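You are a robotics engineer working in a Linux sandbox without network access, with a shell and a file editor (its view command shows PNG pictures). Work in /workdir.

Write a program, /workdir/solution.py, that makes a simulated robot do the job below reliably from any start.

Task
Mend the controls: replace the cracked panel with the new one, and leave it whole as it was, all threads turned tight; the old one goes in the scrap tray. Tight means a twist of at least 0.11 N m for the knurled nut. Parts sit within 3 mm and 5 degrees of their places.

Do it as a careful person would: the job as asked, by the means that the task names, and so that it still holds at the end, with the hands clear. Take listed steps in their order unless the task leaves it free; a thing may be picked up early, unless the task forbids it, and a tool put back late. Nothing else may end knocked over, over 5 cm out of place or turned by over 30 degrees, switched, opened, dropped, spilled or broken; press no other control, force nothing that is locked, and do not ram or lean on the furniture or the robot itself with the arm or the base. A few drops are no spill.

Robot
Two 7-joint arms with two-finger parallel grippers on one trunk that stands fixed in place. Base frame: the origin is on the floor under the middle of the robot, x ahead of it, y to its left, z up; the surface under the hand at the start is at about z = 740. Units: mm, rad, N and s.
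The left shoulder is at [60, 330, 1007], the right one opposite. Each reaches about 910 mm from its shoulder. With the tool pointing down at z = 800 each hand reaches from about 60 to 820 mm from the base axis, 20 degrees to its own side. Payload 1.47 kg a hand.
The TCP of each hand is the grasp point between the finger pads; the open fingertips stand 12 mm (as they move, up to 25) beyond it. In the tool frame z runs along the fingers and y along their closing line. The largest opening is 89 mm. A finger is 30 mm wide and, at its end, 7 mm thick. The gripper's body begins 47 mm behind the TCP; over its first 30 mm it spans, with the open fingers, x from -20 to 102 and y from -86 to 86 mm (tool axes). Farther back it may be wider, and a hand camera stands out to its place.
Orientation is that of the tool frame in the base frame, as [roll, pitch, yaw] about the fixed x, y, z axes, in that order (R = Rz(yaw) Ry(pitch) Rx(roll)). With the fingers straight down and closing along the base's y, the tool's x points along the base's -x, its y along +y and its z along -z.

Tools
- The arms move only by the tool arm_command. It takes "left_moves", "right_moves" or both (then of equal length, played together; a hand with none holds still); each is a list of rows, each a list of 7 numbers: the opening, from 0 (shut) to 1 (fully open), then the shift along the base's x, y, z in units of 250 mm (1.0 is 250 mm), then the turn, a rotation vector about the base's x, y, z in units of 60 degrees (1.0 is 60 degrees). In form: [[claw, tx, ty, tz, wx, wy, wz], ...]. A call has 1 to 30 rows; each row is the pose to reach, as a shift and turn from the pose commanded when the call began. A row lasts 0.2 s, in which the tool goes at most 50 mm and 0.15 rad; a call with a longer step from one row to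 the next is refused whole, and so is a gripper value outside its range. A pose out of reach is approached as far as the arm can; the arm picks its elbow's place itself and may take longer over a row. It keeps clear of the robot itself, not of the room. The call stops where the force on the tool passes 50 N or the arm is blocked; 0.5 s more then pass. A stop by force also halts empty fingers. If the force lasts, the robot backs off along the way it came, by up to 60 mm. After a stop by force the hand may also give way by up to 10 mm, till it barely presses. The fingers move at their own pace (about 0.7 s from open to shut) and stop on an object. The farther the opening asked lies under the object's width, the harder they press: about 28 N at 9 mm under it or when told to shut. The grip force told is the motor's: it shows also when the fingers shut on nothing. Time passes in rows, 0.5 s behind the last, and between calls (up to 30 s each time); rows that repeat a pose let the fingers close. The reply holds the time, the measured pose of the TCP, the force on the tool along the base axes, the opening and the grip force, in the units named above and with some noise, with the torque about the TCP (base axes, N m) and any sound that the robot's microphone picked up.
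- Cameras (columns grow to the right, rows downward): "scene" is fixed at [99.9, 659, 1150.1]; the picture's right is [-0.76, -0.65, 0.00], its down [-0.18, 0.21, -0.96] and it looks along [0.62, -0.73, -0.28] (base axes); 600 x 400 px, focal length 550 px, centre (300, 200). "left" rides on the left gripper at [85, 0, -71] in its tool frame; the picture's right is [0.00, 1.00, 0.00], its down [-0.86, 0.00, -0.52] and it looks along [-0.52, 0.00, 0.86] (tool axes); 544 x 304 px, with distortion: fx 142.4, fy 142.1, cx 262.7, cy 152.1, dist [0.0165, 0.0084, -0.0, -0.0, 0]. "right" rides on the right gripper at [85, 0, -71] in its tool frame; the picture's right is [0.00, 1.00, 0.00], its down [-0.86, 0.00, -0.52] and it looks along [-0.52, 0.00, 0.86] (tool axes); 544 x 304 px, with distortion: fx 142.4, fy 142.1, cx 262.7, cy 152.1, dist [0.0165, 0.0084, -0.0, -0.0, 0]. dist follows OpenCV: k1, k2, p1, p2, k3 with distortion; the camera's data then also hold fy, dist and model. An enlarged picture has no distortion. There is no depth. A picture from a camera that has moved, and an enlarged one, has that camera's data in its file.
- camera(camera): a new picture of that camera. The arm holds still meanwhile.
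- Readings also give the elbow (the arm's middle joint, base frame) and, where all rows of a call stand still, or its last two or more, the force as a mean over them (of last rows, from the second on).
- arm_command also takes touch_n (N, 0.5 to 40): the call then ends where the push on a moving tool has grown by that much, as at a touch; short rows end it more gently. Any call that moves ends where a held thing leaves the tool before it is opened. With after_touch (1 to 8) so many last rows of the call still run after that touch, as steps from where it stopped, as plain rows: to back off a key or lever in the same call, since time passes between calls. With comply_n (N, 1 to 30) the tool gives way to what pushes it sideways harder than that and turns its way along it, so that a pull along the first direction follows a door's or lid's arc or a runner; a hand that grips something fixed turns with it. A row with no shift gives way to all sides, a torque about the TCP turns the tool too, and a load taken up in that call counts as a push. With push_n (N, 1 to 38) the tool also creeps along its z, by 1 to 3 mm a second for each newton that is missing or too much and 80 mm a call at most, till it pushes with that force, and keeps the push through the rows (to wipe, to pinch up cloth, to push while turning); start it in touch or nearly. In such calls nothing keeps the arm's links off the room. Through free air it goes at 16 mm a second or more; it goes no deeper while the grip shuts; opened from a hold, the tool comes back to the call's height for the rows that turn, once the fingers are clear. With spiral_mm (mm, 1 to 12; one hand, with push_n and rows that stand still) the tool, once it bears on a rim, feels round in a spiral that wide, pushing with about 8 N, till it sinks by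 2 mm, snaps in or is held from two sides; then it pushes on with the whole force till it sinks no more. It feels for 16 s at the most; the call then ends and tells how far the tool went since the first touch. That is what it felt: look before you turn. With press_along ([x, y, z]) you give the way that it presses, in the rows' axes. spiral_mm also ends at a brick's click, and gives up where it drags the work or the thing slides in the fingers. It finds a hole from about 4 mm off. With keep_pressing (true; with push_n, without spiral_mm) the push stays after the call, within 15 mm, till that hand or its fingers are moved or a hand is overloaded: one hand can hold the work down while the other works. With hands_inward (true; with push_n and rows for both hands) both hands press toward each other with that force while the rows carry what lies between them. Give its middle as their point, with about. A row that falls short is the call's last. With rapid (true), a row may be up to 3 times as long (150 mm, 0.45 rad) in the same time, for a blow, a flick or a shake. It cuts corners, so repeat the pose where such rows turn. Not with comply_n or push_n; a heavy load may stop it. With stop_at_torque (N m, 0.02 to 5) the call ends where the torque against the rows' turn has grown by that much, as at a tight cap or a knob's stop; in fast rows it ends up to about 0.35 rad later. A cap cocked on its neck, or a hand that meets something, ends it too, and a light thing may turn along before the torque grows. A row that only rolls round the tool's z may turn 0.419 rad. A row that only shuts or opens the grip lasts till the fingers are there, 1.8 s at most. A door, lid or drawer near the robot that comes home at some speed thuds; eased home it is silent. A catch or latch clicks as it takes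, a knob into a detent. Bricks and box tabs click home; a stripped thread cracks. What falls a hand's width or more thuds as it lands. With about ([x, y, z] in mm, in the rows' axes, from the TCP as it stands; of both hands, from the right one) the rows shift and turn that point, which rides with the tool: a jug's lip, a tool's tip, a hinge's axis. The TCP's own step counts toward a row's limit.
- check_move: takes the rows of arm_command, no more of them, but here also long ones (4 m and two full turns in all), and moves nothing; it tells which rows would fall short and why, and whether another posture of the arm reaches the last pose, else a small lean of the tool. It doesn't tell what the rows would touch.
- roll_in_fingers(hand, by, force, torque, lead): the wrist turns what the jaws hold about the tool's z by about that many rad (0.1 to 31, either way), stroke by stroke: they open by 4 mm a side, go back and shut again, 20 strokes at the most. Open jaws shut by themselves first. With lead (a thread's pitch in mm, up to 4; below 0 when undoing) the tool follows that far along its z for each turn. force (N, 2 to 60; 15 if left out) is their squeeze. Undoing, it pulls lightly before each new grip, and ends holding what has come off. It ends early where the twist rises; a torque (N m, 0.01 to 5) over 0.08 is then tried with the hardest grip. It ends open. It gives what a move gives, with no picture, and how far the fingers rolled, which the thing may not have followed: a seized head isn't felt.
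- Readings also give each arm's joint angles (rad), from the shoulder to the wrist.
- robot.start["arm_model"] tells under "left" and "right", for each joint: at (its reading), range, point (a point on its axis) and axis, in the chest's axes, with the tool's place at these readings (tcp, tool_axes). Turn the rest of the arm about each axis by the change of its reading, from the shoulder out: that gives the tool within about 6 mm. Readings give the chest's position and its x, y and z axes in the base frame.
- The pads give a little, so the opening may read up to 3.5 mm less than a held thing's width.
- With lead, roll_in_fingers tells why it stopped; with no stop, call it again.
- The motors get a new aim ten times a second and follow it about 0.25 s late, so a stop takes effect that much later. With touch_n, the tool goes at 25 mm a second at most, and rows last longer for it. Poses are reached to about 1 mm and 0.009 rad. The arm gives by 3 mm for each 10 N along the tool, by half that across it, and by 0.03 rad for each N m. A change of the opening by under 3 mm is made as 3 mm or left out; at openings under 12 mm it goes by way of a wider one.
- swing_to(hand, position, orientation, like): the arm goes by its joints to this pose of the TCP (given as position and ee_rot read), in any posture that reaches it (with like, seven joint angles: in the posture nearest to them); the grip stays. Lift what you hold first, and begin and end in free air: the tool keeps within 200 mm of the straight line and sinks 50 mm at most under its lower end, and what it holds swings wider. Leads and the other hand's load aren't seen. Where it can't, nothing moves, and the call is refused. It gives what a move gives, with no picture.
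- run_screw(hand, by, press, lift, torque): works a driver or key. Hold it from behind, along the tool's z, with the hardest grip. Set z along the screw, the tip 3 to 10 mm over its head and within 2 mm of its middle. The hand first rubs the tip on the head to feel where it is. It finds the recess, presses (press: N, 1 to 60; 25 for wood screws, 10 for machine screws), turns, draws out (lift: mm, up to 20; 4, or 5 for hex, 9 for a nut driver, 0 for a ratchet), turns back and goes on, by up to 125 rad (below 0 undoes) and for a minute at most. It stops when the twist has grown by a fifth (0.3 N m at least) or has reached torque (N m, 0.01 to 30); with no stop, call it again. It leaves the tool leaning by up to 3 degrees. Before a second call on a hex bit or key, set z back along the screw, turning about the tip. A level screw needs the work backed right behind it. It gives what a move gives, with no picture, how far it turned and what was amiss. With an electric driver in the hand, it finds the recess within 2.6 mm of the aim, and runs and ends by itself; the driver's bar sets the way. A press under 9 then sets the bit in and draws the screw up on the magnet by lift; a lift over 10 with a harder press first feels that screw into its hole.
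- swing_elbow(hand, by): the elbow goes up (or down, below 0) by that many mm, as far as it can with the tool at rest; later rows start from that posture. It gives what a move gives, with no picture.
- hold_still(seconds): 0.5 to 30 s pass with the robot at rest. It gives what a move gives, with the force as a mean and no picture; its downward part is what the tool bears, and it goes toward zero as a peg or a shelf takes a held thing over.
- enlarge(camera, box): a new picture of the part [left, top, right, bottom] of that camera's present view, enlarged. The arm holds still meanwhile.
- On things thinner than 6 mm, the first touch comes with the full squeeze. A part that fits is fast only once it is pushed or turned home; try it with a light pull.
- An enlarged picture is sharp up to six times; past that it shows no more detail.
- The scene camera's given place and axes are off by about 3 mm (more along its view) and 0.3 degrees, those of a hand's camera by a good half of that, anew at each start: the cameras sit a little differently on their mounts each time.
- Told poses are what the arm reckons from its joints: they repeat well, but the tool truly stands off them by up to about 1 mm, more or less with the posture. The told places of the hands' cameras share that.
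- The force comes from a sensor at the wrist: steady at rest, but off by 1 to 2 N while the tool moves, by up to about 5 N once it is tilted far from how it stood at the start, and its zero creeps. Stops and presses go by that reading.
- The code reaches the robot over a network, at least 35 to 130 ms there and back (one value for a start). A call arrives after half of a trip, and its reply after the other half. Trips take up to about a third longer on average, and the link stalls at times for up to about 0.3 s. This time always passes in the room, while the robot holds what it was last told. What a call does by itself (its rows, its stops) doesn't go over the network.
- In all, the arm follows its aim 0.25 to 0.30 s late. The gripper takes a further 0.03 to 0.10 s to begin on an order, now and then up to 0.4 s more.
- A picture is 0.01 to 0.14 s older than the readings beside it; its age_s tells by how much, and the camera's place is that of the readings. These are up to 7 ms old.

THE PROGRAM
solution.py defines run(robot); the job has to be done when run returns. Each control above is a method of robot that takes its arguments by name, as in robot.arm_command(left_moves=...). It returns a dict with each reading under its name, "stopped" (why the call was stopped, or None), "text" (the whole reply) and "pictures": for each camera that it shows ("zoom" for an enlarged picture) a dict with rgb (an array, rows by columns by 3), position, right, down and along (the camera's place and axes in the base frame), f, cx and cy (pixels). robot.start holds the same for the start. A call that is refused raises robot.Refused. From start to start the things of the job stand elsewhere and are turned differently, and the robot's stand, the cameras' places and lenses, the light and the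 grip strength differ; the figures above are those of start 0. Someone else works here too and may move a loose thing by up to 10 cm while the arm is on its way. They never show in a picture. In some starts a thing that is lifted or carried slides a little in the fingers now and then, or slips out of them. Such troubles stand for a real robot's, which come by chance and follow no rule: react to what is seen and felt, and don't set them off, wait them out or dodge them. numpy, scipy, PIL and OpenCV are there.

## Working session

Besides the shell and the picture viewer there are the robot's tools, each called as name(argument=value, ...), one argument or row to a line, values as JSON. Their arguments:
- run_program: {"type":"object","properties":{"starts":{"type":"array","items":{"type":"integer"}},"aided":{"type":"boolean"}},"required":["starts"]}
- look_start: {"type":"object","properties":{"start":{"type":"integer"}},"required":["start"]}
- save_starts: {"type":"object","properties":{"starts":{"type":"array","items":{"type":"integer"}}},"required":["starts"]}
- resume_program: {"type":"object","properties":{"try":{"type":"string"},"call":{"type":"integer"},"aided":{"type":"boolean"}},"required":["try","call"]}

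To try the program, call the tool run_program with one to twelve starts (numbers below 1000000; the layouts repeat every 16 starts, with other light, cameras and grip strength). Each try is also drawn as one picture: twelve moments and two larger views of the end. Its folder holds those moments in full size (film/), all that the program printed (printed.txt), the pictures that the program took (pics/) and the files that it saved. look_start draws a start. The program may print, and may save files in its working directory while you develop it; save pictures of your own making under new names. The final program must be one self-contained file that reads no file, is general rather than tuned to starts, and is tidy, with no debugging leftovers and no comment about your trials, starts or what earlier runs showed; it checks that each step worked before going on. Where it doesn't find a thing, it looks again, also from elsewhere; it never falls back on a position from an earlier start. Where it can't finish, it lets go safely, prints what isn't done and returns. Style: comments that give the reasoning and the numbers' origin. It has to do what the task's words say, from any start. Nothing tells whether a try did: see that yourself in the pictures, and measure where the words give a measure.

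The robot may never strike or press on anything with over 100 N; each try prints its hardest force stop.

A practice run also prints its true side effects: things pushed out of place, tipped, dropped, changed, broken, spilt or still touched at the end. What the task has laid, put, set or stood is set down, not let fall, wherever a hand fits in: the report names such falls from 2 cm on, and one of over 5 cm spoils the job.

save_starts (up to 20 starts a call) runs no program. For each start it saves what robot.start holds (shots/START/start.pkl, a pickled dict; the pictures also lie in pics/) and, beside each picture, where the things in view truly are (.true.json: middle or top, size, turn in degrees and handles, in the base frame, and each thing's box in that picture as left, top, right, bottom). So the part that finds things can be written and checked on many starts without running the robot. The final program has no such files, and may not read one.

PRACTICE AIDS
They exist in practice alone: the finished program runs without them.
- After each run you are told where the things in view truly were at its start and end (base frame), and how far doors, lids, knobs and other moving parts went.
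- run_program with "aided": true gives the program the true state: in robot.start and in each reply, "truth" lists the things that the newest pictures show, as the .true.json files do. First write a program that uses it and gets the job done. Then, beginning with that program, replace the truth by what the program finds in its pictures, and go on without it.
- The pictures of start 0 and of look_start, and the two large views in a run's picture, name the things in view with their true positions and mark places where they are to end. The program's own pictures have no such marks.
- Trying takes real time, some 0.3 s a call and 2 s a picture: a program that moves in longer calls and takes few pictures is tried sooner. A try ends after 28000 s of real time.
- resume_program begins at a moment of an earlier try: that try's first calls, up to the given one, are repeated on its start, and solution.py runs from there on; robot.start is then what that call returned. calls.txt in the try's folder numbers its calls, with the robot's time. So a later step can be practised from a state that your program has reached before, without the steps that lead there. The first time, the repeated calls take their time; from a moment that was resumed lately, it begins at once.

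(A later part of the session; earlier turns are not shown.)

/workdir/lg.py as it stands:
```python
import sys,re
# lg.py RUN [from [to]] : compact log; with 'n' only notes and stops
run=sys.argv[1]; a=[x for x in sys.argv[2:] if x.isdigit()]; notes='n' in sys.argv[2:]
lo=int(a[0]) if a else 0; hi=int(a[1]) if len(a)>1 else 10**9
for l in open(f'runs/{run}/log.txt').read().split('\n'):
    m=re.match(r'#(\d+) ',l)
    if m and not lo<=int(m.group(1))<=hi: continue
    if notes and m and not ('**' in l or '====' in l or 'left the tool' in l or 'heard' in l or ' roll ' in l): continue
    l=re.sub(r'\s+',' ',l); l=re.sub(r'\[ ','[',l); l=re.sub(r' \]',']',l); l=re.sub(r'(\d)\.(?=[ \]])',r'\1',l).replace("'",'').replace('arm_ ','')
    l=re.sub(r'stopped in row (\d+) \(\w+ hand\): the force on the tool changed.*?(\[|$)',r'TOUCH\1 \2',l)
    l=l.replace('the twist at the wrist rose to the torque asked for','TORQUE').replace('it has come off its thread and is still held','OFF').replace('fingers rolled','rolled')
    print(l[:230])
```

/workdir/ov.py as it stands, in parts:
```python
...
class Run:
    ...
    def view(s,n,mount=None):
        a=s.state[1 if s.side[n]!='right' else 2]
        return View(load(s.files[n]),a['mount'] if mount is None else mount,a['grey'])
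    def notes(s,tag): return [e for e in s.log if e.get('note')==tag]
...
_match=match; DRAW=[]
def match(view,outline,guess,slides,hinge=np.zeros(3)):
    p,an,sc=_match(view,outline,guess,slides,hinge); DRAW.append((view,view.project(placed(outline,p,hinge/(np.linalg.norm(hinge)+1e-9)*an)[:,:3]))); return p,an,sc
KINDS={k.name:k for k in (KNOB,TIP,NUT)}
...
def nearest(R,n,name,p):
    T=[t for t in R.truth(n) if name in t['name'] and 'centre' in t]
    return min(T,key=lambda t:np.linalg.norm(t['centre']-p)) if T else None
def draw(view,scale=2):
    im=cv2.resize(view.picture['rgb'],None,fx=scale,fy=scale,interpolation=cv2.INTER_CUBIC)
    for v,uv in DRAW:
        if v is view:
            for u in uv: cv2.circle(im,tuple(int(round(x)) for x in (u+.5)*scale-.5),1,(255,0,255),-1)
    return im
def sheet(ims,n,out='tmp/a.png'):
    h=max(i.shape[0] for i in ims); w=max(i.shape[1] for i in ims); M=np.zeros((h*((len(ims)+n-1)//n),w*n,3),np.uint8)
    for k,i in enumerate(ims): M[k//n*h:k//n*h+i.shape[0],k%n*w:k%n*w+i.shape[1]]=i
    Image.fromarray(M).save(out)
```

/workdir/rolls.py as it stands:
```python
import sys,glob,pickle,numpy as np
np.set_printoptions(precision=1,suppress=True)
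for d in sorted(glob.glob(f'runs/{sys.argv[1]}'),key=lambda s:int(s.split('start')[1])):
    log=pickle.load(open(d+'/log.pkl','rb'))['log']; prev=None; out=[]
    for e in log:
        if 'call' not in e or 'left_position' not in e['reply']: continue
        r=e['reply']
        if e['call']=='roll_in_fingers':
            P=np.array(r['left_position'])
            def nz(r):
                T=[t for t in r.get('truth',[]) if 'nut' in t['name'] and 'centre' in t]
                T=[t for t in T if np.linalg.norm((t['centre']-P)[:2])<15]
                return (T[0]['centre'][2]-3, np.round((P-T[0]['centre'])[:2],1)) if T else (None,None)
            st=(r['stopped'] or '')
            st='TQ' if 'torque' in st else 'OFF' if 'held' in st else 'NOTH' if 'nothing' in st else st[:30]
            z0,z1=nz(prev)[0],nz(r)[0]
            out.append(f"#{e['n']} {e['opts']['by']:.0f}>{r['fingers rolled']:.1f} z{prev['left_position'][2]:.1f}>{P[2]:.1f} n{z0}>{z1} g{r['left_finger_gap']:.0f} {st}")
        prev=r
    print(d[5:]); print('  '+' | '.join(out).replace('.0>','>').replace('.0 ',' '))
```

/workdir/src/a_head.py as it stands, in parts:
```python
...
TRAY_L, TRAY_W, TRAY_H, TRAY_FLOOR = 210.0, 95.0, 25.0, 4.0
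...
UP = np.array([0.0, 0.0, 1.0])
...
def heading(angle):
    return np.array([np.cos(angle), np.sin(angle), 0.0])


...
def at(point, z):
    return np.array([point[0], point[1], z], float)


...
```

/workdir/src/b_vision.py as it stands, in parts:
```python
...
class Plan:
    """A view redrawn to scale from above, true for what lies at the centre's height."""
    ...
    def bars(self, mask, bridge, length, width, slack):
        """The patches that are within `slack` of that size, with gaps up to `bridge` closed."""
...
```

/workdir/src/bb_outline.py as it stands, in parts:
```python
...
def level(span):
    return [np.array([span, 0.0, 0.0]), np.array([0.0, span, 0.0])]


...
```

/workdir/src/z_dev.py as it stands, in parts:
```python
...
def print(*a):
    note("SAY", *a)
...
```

```bash
cd /workdir && python lg.py '018_start1' n | cut -c1-200
```

```text
#0 ==== 0 find the controls
#25 ** calibrated [-2.47 0.67 -0.85 0 0 0] 12 4.52 739.68
#25 ==== 1 pull off the knob at post 1
#28 ** posts [-0.01 -0.12] 0.001 0.761
#36 68.9 l 9 [0 0 18] p=[585.9 40.3 841.9] yaw=-172.1 t=[5 -6] f=[-0.3 -0.1 -0.5] gap=22.9 [heard: pop]
#40 ** set down knob [0.1 0.06 0.72]
#43 ** stands knob [0.1 -0.52] 0.782 off[-0.9 -1.2 -0.3] tilt0 yaw-90
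#43 ==== 2 pull off the knob at post 2
#45 ** posts [-0.04 -0.37] -0.001 0.648
#52 97.5 l 9 [0 0 18] p=[578.2 99.7 841.8] yaw=-171.9 t=[-4 -2] f=[0 0.1 0] gap=22.9 [heard: pop]
#56 ** set down knob [0.7 -0.04 0.82]
#59 ** stands knob [0.05 -0.23] 0.789 off[-0.4 -1.1 -0.3] tilt0 yaw-91
#59 ==== 3 pull off the switch tip at post 3
#61 ** posts [0.34 -0.64] 0.002 0.549
#67 124.3 l 9 [0 0 18] p=[570.9 148 842.8] yaw=-172.1 t=[0 -1] f=[-0.1 -0.2 0.1] gap=12.5 [heard: pop]
#71 ** set down switch tip [0.2 -0.24 1.72]
#74 ** stands switch tip [0.05 -0.54] 0.755 off[-0.8 -0.5 0.2] tilt0 yaw-90
#74 ==== 4 undo the nut at post 1
#76 ** posts [0.16 0.04] 0.004 0.510
#76 ** nut height 0.806 0.425
#82 199.1 roll l {by: -9.42477796076938, lead: -1.25, force: 25, torque: 0.5} p=[586.8 39.5 816.2] yaw=-172.1 t=[1 8] f=[0.1 0.4 0.2] gap=26.1 [rolled: -9.425, strokes: 5]
#85 250.9 roll l {by: -9.42477796076938, lead: -1.25, force: 25, torque: 0.5} p=[586.8 39.7 815.4] yaw=-172.3 t=[-8 -7] f=[0.5 0.2 0.1] gap=24.9 [rolled: -9.425, strokes: 5]
#87 301.0 roll l {by: -9.42477796076938, lead: -1.25, force: 25, torque: 0.5} p=[586.6 39.6 817.7] yaw=-172.0 t=[-4 -9] f=[0.7 0.6 0] gap=24.9 [rolled: -9.425, strokes: 5]
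#88 349.4 roll l {by: -9.42477796076938, lead: -1.25, force: 25, torque: 0.5} p=[586.1 39.2 819.1] yaw=-171.5 t=[-4 -9] f=[0.2 0.2 0.1] gap=24.9 [rolled: -9.425, strokes: 5]
#89 357.9 roll l {by: -9.42477796076938, lead: -1.25, force: 25, torque: 0.5} p=[586.9 38.6 824.9] yaw=-21.5 t=[-5 -7] f=[0.4 0.2 0] gap=15.7 OFF [rolled: -2.618, strokes: 2]
#94 ** set down nut [0.1 -0.24 -1.08]
#97 ** stands nut [0.7 -0.43] 0.546 off[-1.2 -0.4 -0.3] tilt0 yaw-104
#97 ==== 5 undo the nut at post 2
#99 ** posts [-0.35 -0.63] 0.005 0.533
#99 ** nut height 0.200 0.408
#106 439.7 roll l {by: -9.42477796076938, lead: -1.25, force: 25, torque: 0.5} p=[578.8 98.4 815.9] yaw=-171.7 t=[-4 -4] f=[0 0 0.3] gap=26.1 [rolled: -9.425, strokes: 5]
#108 489.4 roll l {by: -9.42477796076938, lead: -1.25, force: 25, torque: 0.5} p=[577.9 98.8 815.9] yaw=-171.6 t=[-5 3] f=[0.1 -0.4 0.1] gap=24.9 [rolled: -9.425, strokes: 5]
#111 541.7 roll l {by: -9.42477796076938, lead: -1.25, force: 25, torque: 0.5} p=[578.3 98.6 816.4] yaw=-171.2 t=[-7 2] f=[0.2 -0.2 0] gap=24.9 [rolled: -9.425, strokes: 5]
#114 592.5 roll l {by: -9.42477796076938, lead: -1.25, force: 25, torque: 0.5} p=[578.8 99 819] yaw=-171.0 t=[-6 3] f=[0.3 -0.1 0.4] gap=24.9 [rolled: -9.425, strokes: 5]
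#116 602.4 roll l {by: -9.42477796076938, lead: -1.25, force: 25, torque: 0.5} p=[578.2 98.4 824.4] yaw=-21.0 t=[-2 1] f=[0.6 0.1 0] gap=15.7 OFF [rolled: -2.618, strokes: 2]
#121 ** set down nut [0.1 -0.64 -0.88]
#124 ** stands nut [0.2 -0.29] 0.525 off[-0.9 -0.6 -0.3] tilt0 yaw-104
#124 ==== 6 undo the nut at post 3
#126 ** posts [0.22 0.34] -0.006 0.479
#126 ** nut height 0.354 0.395
#131 680.4 roll l {by: -9.42477796076938, lead: -1.25, force: 25, torque: 0.5} p=[571.4 148.7 816.9] yaw=-171.8 t=[-7 12] f=[0.4 0.3 0.2] gap=26.1 [rolled: -9.425, strokes: 5]
#133 730.1 roll l {by: -9.42477796076938, lead: -1.25, force: 25, torque: 0.5} p=[571.1 148.8 816.1] yaw=-171.9 t=[5 -1] f=[0.3 0.4 0] gap=24.9 [rolled: -9.425, strokes: 5]
#136 781.3 roll l {by: -9.42477796076938, lead: -1.25, force: 25, torque: 0.5} p=[571.3 149 817.1] yaw=-171.1 t=[-8 -3] f=[0.6 0.3 0.6] gap=24.9 [rolled: -9.425, strokes: 5]
#139 833.0 roll l {by: -9.42477796076938, lead: -1.25, force: 25, torque: 0.5} p=[570.9 148.5 818.2] yaw=-170.9 t=[6 -5] f=[0.7 0.3 0.1] gap=24.9 [rolled: -9.425, strokes: 5]
#142 844.2 roll l {by: -9.42477796076938, lead: -1.25, force: 25, torque: 0.5} p=[571.6 148.1 823.8] yaw=-10.9 t=[-2 -0] f=[0.4 0.5 0.1] gap=15.7 OFF [rolled: -2.793, strokes: 2]
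#147 ** set down nut [0.5 -0.54 -1.08]
#150 ** stands nut [-0.45 -0.67] 0.536 off[-0 -1 -0.3] tilt0 yaw-104
#150 ==== 7 lay the cracked panel in the scrap tray
#156 ** tray [645.34 -185.91 743.68] 0.000 7.00 off[2.3 -0.9 -8.3] tilt0 yaw-90
#159 ** posts [0.15 0.17] 0.003 0.549
#161 ** grip [0 0.000 -1]
#171 ** set down cracked panel [0.16 -0.09 0.82]
#177 ** bar cracked panel [[636.58 -184.01 767.68] 180.00 10.00]
#181 ** holes [644.62 -186.66 751.1] [1 0 0] [0.37 0.04 0.18] off[-1.4 -0.7 -0.9] tilt0 yaw-180
#181 ==== 8 put on the new panel
#184 ** posts [-0.28 0.42] 0.000 0.550
#187 ** bar new panel [[587.32 -62.46 767.68] 180.00 4.00]
#191 ** holes [589.05 -62.58 756.96] [-1 0.01 -0.01] [0.35 0.04 0.26] off[-1 -0.6 -1] tilt0 yaw-1
#191 ** grip [0 0.000 1]
#201 ** holes in hand [-0.49 -2.07 0] -0.003 0.639
#207 ** panel on [0.03 -0.65 0.52] [0.6 -0.2 0.4] TOUCH15 
#209 ==== 9 turn the nut at post 1 tight
#211 ** stands nut [-0.05 -0.29] 0.536 off[-1.3 -0.7 -0.3] tilt0 yaw-104
#222 ** posts [0.35 -0.29] 0.002 0.470
#223 ** held nut -0.235 0.432
#225 ** on nut [0.07 -0.01 10.02] [-0.1 0.4 0.7] TOUCH7 
#226 ** spiral nut [-3.93 1.89 -2.48] [0.3 -2.6 6.9] 
#230 1078.5 roll l {by: 9.42477796076938, lead: 1.25, force: 20, torque: 0.16} p=[583.4 40.3 818.1] yaw=7.7 t=[-5 3] f=[0.5 0.6 0.4] gap=24.9 [rolled: 9.425, strokes: 4]
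#235 1121.0 roll l {by: 9.42477796076938, lead: 1.25, force: 20, torque: 0.16} p=[583.4 40.3 816.7] yaw=7.7 t=[12 -2] f=[0.9 0.6 0.9] gap=24.9 [rolled: 9.425, strokes: 4]
#237 1159.0 roll l {by: 9.42477796076938, lead: 0.8332744355981442, force: 20, torque: 0.16} p=[583.9 39.9 814.5] yaw=7.5 t=[9 4] f=[0.3 0.7 0.8] gap=24.9 [rolled: 9.425, strokes: 4]
#239 1197.3 roll l {by: 9.42477796076938, lead: 0.01, force: 20, torque: 0.16} p=[583.9 39.7 813.5] yaw=7.1 t=[0 -4] f=[0.7 0.5 1] gap=24.9 [rolled: 9.425, strokes: 4]
#241 1210.4 roll l {by: 3.0, lead: 0.01, force: 20, torque: 0.16} p=[586.6 40 814.4] yaw=-5.0 t=[2 -4] f=[0.2 0.8 0.9] gap=24.9 TORQUE [rolled: 0.017, strokes: 2]
#246 1227.1 roll l {by: 3.0, lead: 0.01, force: 20, torque: 0.16} p=[586 40.1 814.4] yaw=-9.1 t=[3 -1] f=[0.5 0.8 1] gap=24.9 TORQUE [rolled: 0.017, strokes: 2]
#251 ** posts [-2.81 0.54] -0.014 0.429
#251 ** nut height 0.828 0.472
#251 ==== 10 turn the nut at post 2 tight
#253 ** stands nut [0.25 -0.05] 0.501 off[-0.7 -0.7 -0.3] tilt0 yaw-104
#266 ** posts [-0.05 0.17] 0.003 0.468
#267 ** held nut -1.06 0.469
#269 ** on nut [0.2 -0.29 -0.47] [0.2 1.1 1] TOUCH17 
#272 1301.6 roll l {by: 9.42477796076938, lead: 1.25, force: 20, torque: 0.16} p=[576.1 99.8 817.6] yaw=7.6 t=[1 -10] f=[0 1 0.8] gap=24.9 [rolled: 9.425, strokes: 4]
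#279 1346.6 roll l {by: 9.42477796076938, lead: 1.25, force: 20, torque: 0.16} p=[576.2 99.8 815.6] yaw=8.0 t=[2 4] f=[0.6 0.8 0.7] gap=24.9 [rolled: 9.425, strokes: 4]
#282 1386.7 roll l {by: 9.42477796076938, lead: 0.8332744355981442, force: 20, torque: 0.16} p=[576.2 99.8 814.8] yaw=7.8 t=[-9 -5] f=[0.4 0.6 0.5] gap=24.9 [rolled: 9.425, strokes: 4]
#285 1426.1 roll l {by: 9.42477796076938, lead: 0.01, force: 20, torque: 0.16} p=[575.9 99.9 813] yaw=7.8 t=[0 -4] f=[0.5 0.7 0.4] gap=24.9 [rolled: 9.425, strokes: 4]
#288 1440.3 roll l {by: 3.0, lead: 0.01, force: 20, torque: 0.16} p=[575.1 99.9 813.8] yaw=-5.7 t=[-0 -2] f=[0.5 0.6 0.8] gap=24.9 TORQUE [rolled: 0.175, strokes: 2]
#289 1451.5 roll l {by: 3.0, lead: 0.01, force: 20, torque: 0.16} p=[575.2 99.9 813.7] yaw=-8.9 t=[-0 -2] f=[0.8 1 0.8] gap=24.9 TORQUE [rolled: 0.017, strokes: 2]
#294 ** posts [0.42 -0.17] 0.001 0.463
#294 ** nut height 0.711 0.438
#294 ==== 11 turn the nut at post 3 tight
#296 ** stands nut [-0.15 -0.24] 0.530 off[-0.2 -1.3 -0.3] tilt0 yaw-104
#311 ** posts [-0.3 0.04] -0.001 0.435
#312 ** held nut 0.705 0.446
#317 ** on nut [0.27 0.44 -0.28] [1.1 1.2 0.9] TOUCH17 
#320 1533.2 roll l {by: 9.42477796076938, lead: 1.25, force: 20, torque: 0.16} p=[570.3 148.7 818.3] yaw=7.9 t=[5 8] f=[0.8 1.1 0.6] gap=24.9 [rolled: 9.425, strokes: 4]
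#322 1572.0 roll l {by: 9.42477796076938, lead: 1.25, force: 20, torque: 0.16} p=[569 149.2 816.3] yaw=7.3 t=[-4 6] f=[0.6 1 0.7] gap=24.9 [rolled: 9.425, strokes: 4]
#324 1610.0 roll l {by: 9.42477796076938, lead: 0.8332744355981442, force: 20, torque: 0.16} p=[569.5 148.8 815] yaw=6.9 t=[1 7] f=[0.7 0.9 0.7] gap=25.2 [rolled: 9.425, strokes: 4]
#328 1651.2 roll l {by: 9.42477796076938, lead: 0.01, force: 20, torque: 0.16} p=[568.8 148.7 813.2] yaw=6.6 t=[6 7] f=[0.7 1.2 0.6] gap=25.2 [rolled: 9.425, strokes: 4]
#329 1662.6 roll l {by: 3.0, lead: 0.01, force: 20, torque: 0.16} p=[568.8 148.7 813.3] yaw=-4.7 t=[3 11] f=[0.9 1 0.4] gap=25.2 TORQUE [rolled: 0.017, strokes: 2]
#332 1675.9 roll l {by: 3.0, lead: 0.01, force: 20, torque: 0.16} p=[569.2 149 814] yaw=-8.6 t=[3 0] f=[0.8 1 0.3] gap=24.9 TORQUE [rolled: 0.017, strokes: 2]
#337 ** posts [-0.56 -0.65] 0.000 0.440
#337 ** nut height -0.103 0.389
#337 ==== 12 press on the knob at post 1
#339 ** stands knob [-0.15 -0.28] 0.781 off[-1.1 -1.5 -0.3] tilt0 yaw-90
#349 ** posts [0.04 0.49] -0.002 0.402
#350 ** held knob -0.935 0.780
#354 ** on knob [0.12 -0.23 1.32] [0.4 0.8 1.3] TOUCH18 
#355 1719.1 l 10 [0 0 0] {push_n: 20, comply_n: 2} p=[583.8 40.3 823] yaw=-172.1 t=[7 -3] f=[-1.6 2 19.2] gap=22.3 [heard: snap]
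#355 ** pushed [-1.6 2 19.2]
#361 ** cap top [-0.56 -0.1 -0.38] [0.7 0.8 1.3]
#362 ==== 13 press on the knob at post 2
#364 ** stands knob [-0.15 -0.28] 0.792 off[-0.5 -1.4 -0.3] tilt0 yaw-91
#372 ** posts [0.41 -0.25] 0.003 0.536
#373 ** held knob 0.819 0.779
#381 ** on knob [0.55 -0 11.73] [0.8 0.9 1.1] TOUCH6 
#382 ** spiral knob [-0.15 0.2 1.63] [0.3 1 2.2] stopped in row 10 (left hand): it sank and bears again, or is held from two sides; the commanded pose is now the measured one
#383 1767.3 l 10 [0 0 0] {push_n: 20, comply_n: 2} p=[575.4 99.8 821.7] yaw=-172.4 t=[20 -6] f=[-0.4 2 18] gap=21.5 [heard: snap]
#383 ** pushed [-0.4 2 18]
#390 ** cap top [0.14 -0.01 -0.48] [0.8 0.8 1.2]
#391 ==== 14 press on the switch tip at post 3
#393 ** stands switch tip [-0.05 0] 0.761 off[-0.9 -0.5 0.2] tilt0 yaw-90
#407 ** posts [-0.72 -0.25] 0.001 0.587
#408 ** held switch tip -0.895 0.800
#410 ** on switch tip [0.51 -0.42 12.12] [0.6 0.8 1] TOUCH6 
#411 ** spiral switch tip [-0.19 0.28 3.62] [1.7 0.9 1.7] stopped in row 10 (left hand): it sank and bears again, or is held from two sides; the commanded pose is now the measured one
#412 1818.0 l 10 [0 0 0] {push_n: 20, comply_n: 2} p=[568.5 149.2 822.6] yaw=-172.4 t=[10 2] f=[-1 1.6 19] gap=11.9 [heard: snap]
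#412 ** pushed [-1 1.6 19]
#418 ** cap top [-0.1 -0.49 -0.88] [0.2 0.7 1.3]
#419 ==== 15 look the work over
#422 ** posts [0.34 0.25] -0.008 0.756
```

```bash
cd /workdir && python lg.py '018_start13' 180 215 | cut -c1-230
```

```text
#180 camera {camera: left}
#180 ** bar cracked panel [[686.29 -134.37 768.08] 180.00 10.00]
#181 934.7 l 7 [55.13 45.39 -109.62] p=[696.8 -70.9 890.4] yaw=5.0 t=[340 34] f=[-0.1 -0.4 0.3] gap=88.9 
#182 enlarge {camera: left, box: [24, 0, 369, 193]}
#183 936.6 l 6 [-68.91 -92.01 -0.32] p=[627.8 -162.8 890.5] yaw=-3.8 t=[343 -24] f=[0.1 -0.4 0.2] gap=88.9 
#184 enlarge {camera: left, box: [177, 64, 394, 185]}
#184 ** holes [694.02 -134.93 752.3] [1 -0.01 0.01] [0.52 0.05 0.03] off[-2 0.1 0.3] tilt0 yaw179
#184 ==== 8 put on the new panel
#185 942.3 l 25 [-1.55 278.47 -22.37] p=[626.7 115.8 867.9] yaw=164.9 t=[-42 6] f=[-0.1 -0.4 0.2] gap=88.9 
#186 944.1 l 6 [-0.66 37.84 -2.82] p=[625.8 153.6 865.2] yaw=-172.1 t=[-4 4] f=[0.1 -0.4 0.3] gap=88.9 
#187 enlarge {camera: left, box: [203, 119, 332, 191]}
#187 ** posts [0.24 0.17] 0.002 0.544
#188 949.9 l 25 [17.89 -123.25 123.64] p=[643.7 30.1 988.7] yaw=24.3 t=[288 125] f=[0.1 -0.4 0.2] gap=88.9 
#189 951.5 l 5 [1.61 -10.95 11.38] p=[645.2 19.4 999.9] yaw=9.4 t=[335 60] f=[-0.2 -0.2 0.2] gap=88.9 
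#190 camera {camera: left}
#190 ** bar new panel [[685.89 -24.05 768.08] 169.16 3.11]
#191 953.6 l 7 [70.23 8.77 -109.82] p=[715.2 28.3 890.3] yaw=12.2 t=[340 71] f=[-0.1 -0.3 0.2] gap=88.9 
#192 enlarge {camera: left, box: [35, 0, 435, 223]}
#193 955.5 l 6 [-58.85 -104.57 -0.22] p=[656.1 -76.7 890.2] yaw=3.0 t=[341 19] f=[0.2 -0.2 0.4] gap=88.9 
#194 enlarge {camera: left, box: [187, 42, 432, 179]}
#194 ** holes [691.24 -24.71 755.76] [-0.98 0.2 -0.01] [0.82 0.16 0.19] off[-0.8 -0.7 -2.2] tilt0 yaw-11
#194 ** grip [30 0.000 1]
#195 958.0 l 25 [5.72 57.87 -33.12] p=[656.4 -55.4 878.5] yaw=59.6 t=[115 197] f=[0.1 -0.6 0.4] gap=88.9 [left hand out of reach, approached as far as the arm can: row 8 (row 8: the arm is stretched; short by 2.0 mm and 0.07 rad)]
#196 958.8 l 18 [5.42 36.57 -21.42] p=[655.3 -54.1 877.6] yaw=62.1 t=[103 190] f=[0 -0.4 0.2] gap=88.9 [left hand out of reach, approached as far as the arm can: row 1 (row 1: the arm is stretched; short by 2.0 mm and 0.087 rad)]
#197 959.7 l 17 [6.52 35.27 -20.52] p=[653.9 -51.3 875.6] yaw=65.9 t=[89 190] f=[0.1 -0.5 0.2] gap=88.9 [left hand out of reach, approached as far as the arm can: row 1 (row 1: the arm is stretched; short by 2.0 mm and 0.07 rad)]
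#198 960.6 l 17 [7.92 32.47 -18.52] p=[651.9 -48.7 874.8] yaw=69.7 t=[71 187] f=[0.4 -0.3 -0.1] gap=88.9 [left hand out of reach, approached as far as the arm can: row 1 (row 1: the arm is stretched; short by 2.0 mm and 0.07 rad)]
#199 961.4 l 16 [9.92 29.87 -17.72] p=[650.9 -46 873.6] yaw=73.7 t=[60 190] f=[0 -0.5 0.2] gap=88.9 [left hand out of reach, approached as far as the arm can: row 1 (row 1: the arm is stretched; short by 2.0 mm and 0.07 rad)]
#200 962.2 l 16 [10.92 27.17 -16.52] p=[650.1 -44.7 872.9] yaw=77.6 t=[43 175] f=[0 -0.2 -0.1] gap=88.9 [left hand out of reach, approached as far as the arm can: row 1 (row 1: the arm is stretched; short by 1.0 mm and 0.052 rad)]
#201 963.0 l 15 [11.72 25.87 -15.82] p=[650 -43 872.3] yaw=81.2 t=[37 174] f=[-0.2 -0.2 0] gap=88.9 [left hand out of reach, approached as far as the arm can: row 1 (row 1: the arm is stretched; short by 1.0 mm and 0.07 rad)]
#201 ** SAY Once more, as the left hand does not get to [662 -19 857].
#202 966.9 l 17 [-23.73 196.81 -7.22] p=[625.7 154.2 865.1] yaw=-171.8 t=[3 -6] f=[0 -0.4 0.2] gap=88.9 
#203 enlarge {camera: left, box: [203, 119, 332, 191]}
#203 ** posts [0.05 -0.08] 0.001 0.529
#204 972.8 l 25 [60.08 -164 123.73] p=[685.9 -10 989.1] yaw=22.8 t=[295 122] f=[0 -0.5 0.1] gap=88.9 
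#205 974.4 l 5 [5.34 -14.71 10.98] p=[690.9 -24.7 1000] yaw=7.7 t=[338 45] f=[0.2 -0.5 0.3] gap=88.9 
#206 camera {camera: left}
#206 ** bar new panel [[687.44 -25.69 768.08] 169.26 4.70]
#207 976.4 l 7 [26.13 51.21 -109.92] p=[717.1 26.5 889.8] yaw=12.5 t=[331 70] f=[0.1 -0.4 0.2] gap=88.9 
#208 enlarge {camera: left, box: [37, 0, 435, 222]}
#209 978.4 l 7 [-59.25 -104.39 0.28] p=[658.6 -78 890.1] yaw=3.3 t=[350 22] f=[0.1 -0.5 0.2] gap=88.9 
#210 enlarge {camera: left, box: [187, 40, 433, 178]}
#210 ** holes [690.73 -24.45 757.21] [-0.98 0.19 -0.01] [0.18 0.06 0.36] off[-1.3 -0.4 -0.8] tilt0 yaw-11
#210 ** grip [30 0.000 1]
#211 980.8 l 25 [2.7 59.38 -33.02] p=[658 -58.2 878.6] yaw=55.8 t=[132 194] f=[0 -0.6 0.1] gap=88.9 [left hand out of reach, approached as far as the arm can: row 8 (row 8: the arm is stretched; short by 3.0 mm and 0.14 rad)]
#212 981.6 l 18 [3.3 39.58 -21.52] p=[656.2 -55.5 877.9] yaw=59.5 t=[116 198] f=[0 -0.4 0.1] gap=88.9 [left hand out of reach, approached as far as the arm can: row 1 (row 1: the arm is stretched; short by 2.0 mm and 0.07 rad)]
#213 982.4 l 18 [5.1 36.88 -20.82] p=[655 -54.1 877.5] yaw=61.3 t=[105 196] f=[-0.1 -0.4 0] gap=88.9 [left hand out of reach, approached as far as the arm can: row 1 (row 1: the arm is stretched; short by 2.0 mm and 0.105 rad)]
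#214 983.2 l 17 [6.3 35.48 -20.42] p=[654.7 -53.3 877] yaw=63.0 t=[102 197] f=[0 -0.3 0.3] gap=88.9 [left hand out of reach, approached as far as the arm can: row 1 (row 1: the arm is stretched; short by 2.0 mm and 0.105 rad)]
#215 983.9 l 17 [6.6 34.68 -19.92] p=[652.5 -50.5 875.2] yaw=67.1 t=[84 194] f=[0 -0.7 0.2] gap=88.9 [left hand out of reach, approached as far as the arm can: row 1 (row 1: the arm is stretched; short by 2.0 mm and 0.07 rad)]
Traceback (most recent call last):
 File "solution.py", line 1383, in run
 job.persist(step)
 ~~~~~~~~~~~^^^^^^
 File "solution.py", line 1284, in persist
 raise Unfinished("six tries of one step have failed")
<run_path>.Unfinished: six tries of one step have failed
```

```bash
cd /workdir && python lg.py '018_start2' n | grep -v "roll l" | cut -c1-170; python rolls.py '018_start2'
```

```text
#0 ==== 0 find the controls
#25 ** calibrated [-0.65 -0.67 -1.41 0 0 -0] 12 7.46 740.28
#25 ==== 1 pull off the knob at post 1
#28 ** posts [-0.1 0.04] 0.002 0.758
#37 70.7 l 9 [0 0 18] p=[537.5 -7.4 842] yaw=-171.9 t=[-5 1] f=[0.1 0.7 0.3] gap=22.8 [heard: pop]
#41 ** set down knob [-0.79 -0.4 0.12]
#44 ** stands knob [-0.25 0.94] 0.786 off[-0 0.6 0.3] tilt0 yaw-90
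#44 ==== 2 pull off the knob at post 2
#46 ** posts [-0.5 0.62] -0.003 0.641
#53 99.7 l 9 [0 0 18] p=[528 52.8 842.6] yaw=-171.9 t=[-0 -6] f=[-0.4 0 0] gap=22.8 [heard: pop]
#57 ** set down knob [0.31 -0.1 1.12]
#60 ** stands knob [-0.45 0.42] 0.789 off[-0.1 0.4 0.3] tilt0 yaw-91
#60 ==== 3 pull off the switch tip at post 3
#62 ** posts [-0.4 0.52] -0.006 0.579
#73 133.8 l 9 [0 0 18] p=[521.2 102.6 842.5] yaw=-172.5 t=[-4 -2] f=[-0.4 0.5 0] gap=12.4 [heard: pop]
#77 ** set down switch tip [0.21 0.2 0.02]
#80 ** stands switch tip [-0.58 0.2] 0.775 off[0.6 0.4 0.8] tilt0 yaw-90
#80 ==== 4 undo the nut at post 1
#82 ** posts [-1.08 0.91] 0.003 0.545
#82 ** nut height 0.753 0.322
#97 ** set down nut [0.91 0.6 -1.28]
#100 ** stands nut [0.25 0.53] 0.461 off[0.2 0.1 0.3] tilt0 yaw-105
#100 ==== 5 undo the nut at post 2
#102 ** posts [0.23 0.93] -0.002 0.531
#102 ** nut height 0.292 0.374
#123 ** set down nut [0.41 0.1 -1.18]
#126 ** stands nut [0 -0.05] 0.458 off[0.4 0.9 0.3] tilt0 yaw-105
#126 ==== 6 undo the nut at post 3
#128 ** posts [0.01 1.12] -0.007 0.506
#128 ** nut height 0.020 0.371
#148 ** set down nut [-0.09 0 -1.08]
#151 ** stands nut [-0.05 0.34] 0.480 off[-0.2 0.2 0.3] tilt0 yaw-106
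#151 ==== 7 lay the cracked panel in the scrap tray
#157 ** tray [597.19 -235.39 744.28] 180.00 7.00 off[4.2 -0.4 -7.7] tilt0 yaw-90
#160 ** posts [-0.14 0.42] 0.003 0.531
#162 ** grip [0 0.000 -1]
#173 ** set down cracked panel [0.41 0.09 0.12]
#179 ** bar cracked panel [[589.7 -231.53 768.28] 178.49 11.58]
#183 ** holes [597.86 -234.63 751.6] [1 -0.01 0.01] [0.74 0.04 0.17] off[0.9 0.4 -0.4] tilt0 yaw180
#183 ==== 8 put on the new panel
#186 ** posts [0.14 0] 0.000 0.515
#189 ** bar new panel [[540.47 -110.97 768.28] 175.60 6.61]
#193 ** holes [542.69 -112.57 756.73] [-1 0.07 -0.01] [0.17 0.03 0.05] off[0.7 0.4 -1.3] tilt0 yaw-4
#193 ** grip [0 0.000 1]
#205 ** holes in hand [0.3 1.72 0] 0.002 0.699
#214 ** panel on [0.29 -0.41 -0.78] [-0.8 0.1 0] TOUCH16 
#216 ==== 9 turn the nut at post 1 tight
#218 ** stands nut [0.1 -0.1] 0.460 off[0.3 0.1 0.3] tilt0 yaw-105
#228 ** posts [0.1 -0.45] 0.002 0.494
#229 ** held nut 0.950 0.409
#237 ** on nut [-0.34 -0.32 -0.27] [-0.1 0 -0.6] TOUCH18 
#263 ** posts [-0.84 0.25] -0.004 0.491
#263 ** nut height 0.228 0.359
#263 ==== 10 turn the nut at post 2 tight
#265 ** stands nut [0.35 -0.19] 0.482 off[0.7 0.7 0.3] tilt0 yaw-105
#276 ** posts [-0.09 0.46] 0.002 0.479
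#277 ** held nut -0.296 0.350
#279 ** on nut [-0.01 -0.28 -0.48] [0.1 -0.3 -0.6] TOUCH17 
#298 ** posts [-0.24 0.38] -0.002 0.484
#298 ** nut height 0.390 0.393
#298 ==== 11 turn the nut at post 3 tight
#300 ** stands nut [0.45 0] 0.434 off[0.3 0.2 0.3] tilt0 yaw-106
#315 ** posts [-0.05 0.13] -0.005 0.419
#316 ** held nut 0.415 0.407
#323 ** on nut [0.14 0.17 -0.38] [0.4 -0.5 0] TOUCH17 
#348 ** posts [-1.36 0.69] -0.002 0.428
#348 ** nut height 0.064 0.413
#348 ==== 12 press on the knob at post 1
#350 ** stands knob [0.05 0.14] 0.786 off[0 0.8 0.3] tilt0 yaw-90
#358 ** posts [0.2 -0.29] 0.002 0.468
#359 ** held knob 0.296 0.744
#364 ** on knob [0.52 -0.28 1.42] [0.3 0.1 0.2] TOUCH18 
#365 1741.4 l 10 [0 0 0] {push_n: 20, comply_n: 2} p=[533.3 -2.3 821] yaw=-172.9 t=[12 -2] f=[0.6 1.1 18.5] gap=21.6 [heard: snap]
#365 ** pushed [0.6 1.1 18.5]
#371 ** cap top [-0.28 0.19 -0.38] [0.9 0.1 0.2]
#372 ==== 13 press on the knob at post 2
#374 ** stands knob [0.15 0.05] 0.790 off[0.1 0.4 0.3] tilt0 yaw-91
#389 ** posts [0.01 0.04] 0.001 0.566
#390 ** held knob 0.534 0.756
#394 ** on knob [0.52 -0.23 1.12] [0.7 -0.1 0.2] TOUCH18 
#395 1795.0 l 10 [0 0 0] {push_n: 20, comply_n: 2} p=[526.4 57 820.3] yaw=-172.6 t=[2 4] f=[0.8 0 17.5] gap=21.6 [heard: snap]
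#395 ** pushed [0.8 0 17.5]
#401 ** cap top [0.09 -0.3 -0.38] [0.6 0 0.3]
#402 ==== 14 press on the switch tip at post 3
#404 ** stands switch tip [-0.11 -0.15] 0.782 off[0.5 0.3 0.8] tilt0 yaw-90
#417 ** posts [-0.01 0.25] -0.002 0.606
#418 ** held switch tip -0.388 0.816
#426 ** on switch tip [0.52 -0.22 12.02] [0.6 -0.5 0.1] TOUCH7 
#427 ** spiral switch tip [0.42 -0.52 3.52] [1.1 -0.7 0.6] stopped in row 10 (left hand): it sank and bears again, or is held from two sides; the commanded pose is now th
#428 1851.5 l 10 [0 0 0] {push_n: 20, comply_n: 2} p=[520.2 106.6 819.9] yaw=-173.2 t=[7 -1] f=[-0.7 1.3 19] gap=12.0 [heard: snap]
#428 ** pushed [-0.7 1.3 19]
#434 ** cap top [0.2 0.33 -0.68] [0.6 -0.4 0.1]
#435 ==== 15 look the work over
#438 ** posts [0.32 -0.16] -0.002 0.732
018_start2
  #86 -9>-9.4 z814.9>817.4 n788>790 g26  | #88 -9>-9.4 z814.4>816.4 n790>792 g25  | #89 -9>-9.4 z816.4>818.1 n792>794 g25  | #90 -9>-9.4 z818.1>819.7 n794>796 g25  | #92 -9>-2.4 z819.7>825.3 n796>801 g16 OFF | #110 -9>-9.4 z814.4>817.1 n788>790 g26  | #112 -9>-9.4 z815>816.6 n790>792 g25  | #115 -9>-9.4 z815.8>818.1 n792>794 g25  | #116 -9>-9.4 z818.1>819.8 n794>796 g25  | #118 -9>-2.6 z819.8>825.4 n796>801 g16 OFF | #134 -9>-9.4 z814.2>816.5 n788>790 g26  | #137 -9>-9.4 z815.4>817.8 n790>792 g25  | #139 -9>-9.4 z815.6>817.3 n792>794 g25  | #142 -9>-9.4 z817.3>819.6 n794>796 g25  | #143 -9>-2.8 z819.6>825.7 n796>802 g16 OFF | #241 9>9.4 z819.5>817.1 n796>794 g25  | #244 9>9.4 z818.2>817 n794>792 g25  | #251 9>9.4 z816>813.9 n792>790 g25  | #254 9>9.4 z814.9>813.4 n790>788 g25  | #257 3>0.2 z814.7>814.9 n788>788 g25 TQ | #258 3>0 z814.9>814.8 n788>788 g25 TQ | #282 9>9.4 z820.1>817 n796>794 g25  | #285 9>9.4 z818>816.4 n794>792 g25  | #288 9>9.4 z815.3>813.4 n792>790 g25  | #290 9>9.4 z814.5>813.5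 n790>788 g25  | #293 3>0.2 z814.6>814.5 n788>788 g25 TQ | #294 3>0.6 z814.5>814.5 n788>788 g25 TQ | #326 9>9.4 z820.2>818.4 n796>794 g25  | #331 9>9.4 z817.6>815.5 n794>792 g25  | #336 9>9.4 z815.8>813.9 n792>790 g25  | #339 9>9.4 z815>813.3 n790>788 g25  | #342 3>0.2 z814.6>814.4 n788>788 g25 TQ | #343 3>0 z814.4>814.5 n788>788 g25 TQ
```

```bash
cd /workdir && ls runs/018_start5 runs/016_start5 && cat runs/018_start5/printed.txt | tail -5; python lg.py 018_start5 n | grep -v "roll l" | cut -c1-200 | head -70
```

```text
runs/016_start5:
calls.txt
film
film.png
log.pkl
log.txt
pics
printed.txt
solution.py

runs/018_start5:
calls.txt
film
film.png
log.pkl
log.txt
pics
printed.txt
solution.py
DEV FAIL 1 111 Unfinished('six tries of one step have failed')
#0 ==== 0 find the controls
#24 ** calibrated [-0.51 0.29 -3.85 -0 -0 -0] 12 10.76 739.78
#24 ==== 1 pull off the knob at post 1
#27 ** posts [-0.19 -0.16] -0.001 0.759
#34 66.8 l 9 [0 0 18] p=[636.8 92.6 842.8] yaw=-171.7 t=[0 -2] f=[0.1 0.4 -0.2] gap=22.8 [heard: pop]
#37 73.8 l 16 [-0 -0 -76.82] {touch_n: 6.0} p=[501.5 75.4 812.3] yaw=-171.7 t=[4 1] f=[-0.5 0.4 -0.8] gap=0.0 stopped in row 10 (left hand): the held thing left the tool; the commanded pose is now the
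#37 ** SAY Once more, as the knob slipped out of the fingers.
#43 ** tile knob [501.57 75.42] [[0.630 [511 62 748]] [0.380 [492 64 792]] [0.230 [500 61 792]]] 9
#47 ** examine knob [511.49 61.77 747.78] [511.39 61.69 748.48] [-0 -0 -1] 0.603 off[0.4 0.7 -0.5] tilt180 yaw-180
#57 ** SAY Once more, as the knob does not come to rest where it should.
#61 ** set down knob [-0.06 -0.13 0.52]
#64 ** stands knob [-1.59 0.56] 0.296 off[-0.9 0.4 -0.2] tilt180 yaw180
#64 ** SAY Once more, as the knob does not stand where it was put.
#68 ** tile knob [501.65 74.84] [[0.620 [502 76 748]] [0.620 [502 76 748]] [0.620 [502 76 748]]] 9
#72 ** examine knob [501.65 75.75 747.78] [501.68 75.57 748.54] [-0 -0 -1] 0.604 off[0.7 0.6 -0.5] tilt180 yaw180
#78 ** SAY Once more, as the jaws did not get the knob.
#84 ** tile knob [501.68 75.57] [[0.120 [534 100 792]]] 1
#86 ** tile knob [405.68 75.57] [] 0
#88 ** tile knob [501.68 -20.43] [[0.640 [526 -18 748]] [0.640 [526 -18 748]] [0.600 [526 -18 748]]] 8
#92 ** examine knob [526.26 -17.81 747.78] [525.62 -17.96 749.03] [-0 -0 -1] 0.619 off[0.6 1 0] tilt180 yaw179
#104 ** SAY Once more, as the knob does not come to rest where it should.
#108 ** set down knob [-0.36 0.07 0.12]
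#111 ** stands knob [-1.64 0.14] 0.288 off[-1.3 0.2 -0.2] tilt180 yaw179
#111 ** SAY Once more, as the knob does not stand where it was put.
Traceback (most recent call last):
 File "solution.py", line 1383, in run
 job.persist(step)
 ~~~~~~~~~~~^^^^^^
 File "solution.py", line 1284, in persist
 raise Unfinished("six tries of one step have failed")
<run_path>.Unfinished: six tries of one step have failed
```

```bash
cd /workdir && cp -r src old/src_ctx3 && sed -i 's/^def match(view,outline,guess,slides,hinge=np.zeros(3)):/def match(view,outline,guess,slides,hinge=np.zeros(3),coarse=False):/; s/_match(view,outline,guess,slides,hinge);/_match(view,outline,guess,slides,hinge,coarse);/' ov.py && cat > t5.py <<'E'
from ov import *
def frame(length, width, direction):
    rows = []
    for quarter, (far, wide) in enumerate([(length, width), (width, length)] * 2):
        outward = heading(direction + quarter * np.pi / 2)
        along = np.cross(UP, outward)
        rows += [[*(outward * far / 2 + along * wide * share), *along, *outward, -1] for share in np.linspace(-0.4, 0.4, 12)]
    return np.array(rows)
ims=[]
for name in ['018_start1','018_start2','018_start13']:
    R=Run(name); e=R.notes('tray')[0]; n=e['n']; v=R.view(n); c=e['a'][0]; d=np.radians(e['a'][1])
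    T=nearest(R,n,'tray',c)
    p,an,sc=match(v,frame(TRAY_L,TRAY_W,d),c+UP*(TRAY_H-4),level(10),UP*0.06,coarse=True)
    print(name,T['centre'],T.get('size'),c-T['centre'],p-T['centre'],np.degrees(d+an),sc)
    ims.append(draw(v,1))
sheet(ims,2)
E
python t5.py
```

```text
018_start1 [643.0, -185.0, 752.0] [95.0, 210.0, 25.0] [ 2.34 -0.91 -8.32] [ 1.81  2.14 12.68] 0.0 0.3925870184102281
018_start2 [593.0, -235.0, 752.0] [95.0, 210.0, 25.0] [ 4.19 -0.39 -7.72] [ 3.86  3.47 13.28] 180.0 0.3737440064262669
018_start13 [693.0, -135.0, 752.0] [95.0, 210.0, 25.0] [ 2.35 -0.17 -7.92] [-2.66  3.17 13.08] 0.0 0.4052880906878306
```

View /workdir/tmp/a.png

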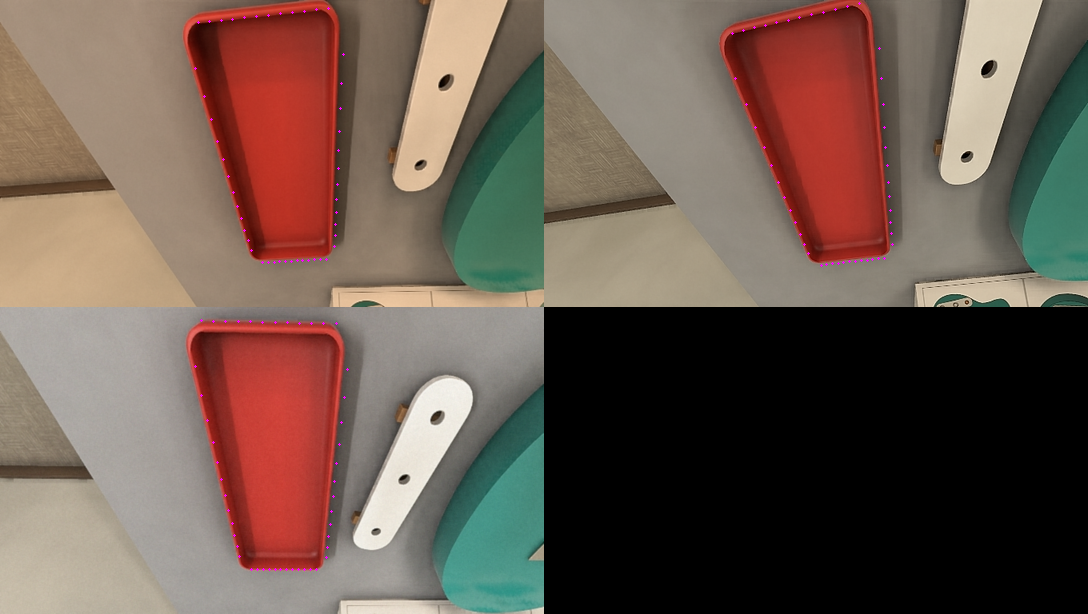

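```bash
cd /workdir && cat > t5.py <<'E'
from ov import *
for name in ['018_start1','018_start2','018_start13']:
    R=Run(name); e=R.notes('tray')[0]; n=e['n']; v=R.view(n); c=e['a'][0]
    T=nearest(R,n,'tray',c)
    for h in (17.5,21,23,25):
        plan=Plan(v,at(c,c[2]-4+h),160,1.0)
        b=plan.bars(plan.red,12,TRAY_L,TRAY_W,45)[0]
        print(name,h,(b.middle-T['centre'])[:2],b.length,b.misfit,np.degrees(b.direction))
E
python t5.py
```

```text
018_start1 17.5 [ 1.84 -0.91] 216.99996948242188 6.999969482421875 0.0
018_start1 21 [ 0.34 -0.91] 213.99996948242188 3.999969482421875 180.0
018_start1 23 [-1.16 -0.41] 211.0 1.0 180.0
018_start1 25 [-2.16 -0.41] 208.99996948242188 1.000030517578125 0.0
018_start2 17.5 [ 4.19 -0.39] 216.0 6.0 180.0
018_start2 21 [2.19 0.61] 214.0 4.0 180.0
018_start2 23 [1.19 1.11] 212.0 2.0 180.0
018_start2 25 [-0.31  1.61] 209.0 2.0 180.0
018_start13 17.5 [ 2.35 -0.17] 218.0 8.0 180.0
018_start13 21 [0.35 0.33] 213.99996948242188 3.999969482421875 180.0
018_start13 23 [-1.15  0.33] 213.0 3.0 180.0
018_start13 25 [-2.65  0.83] 210.0 2.0 180.0
```

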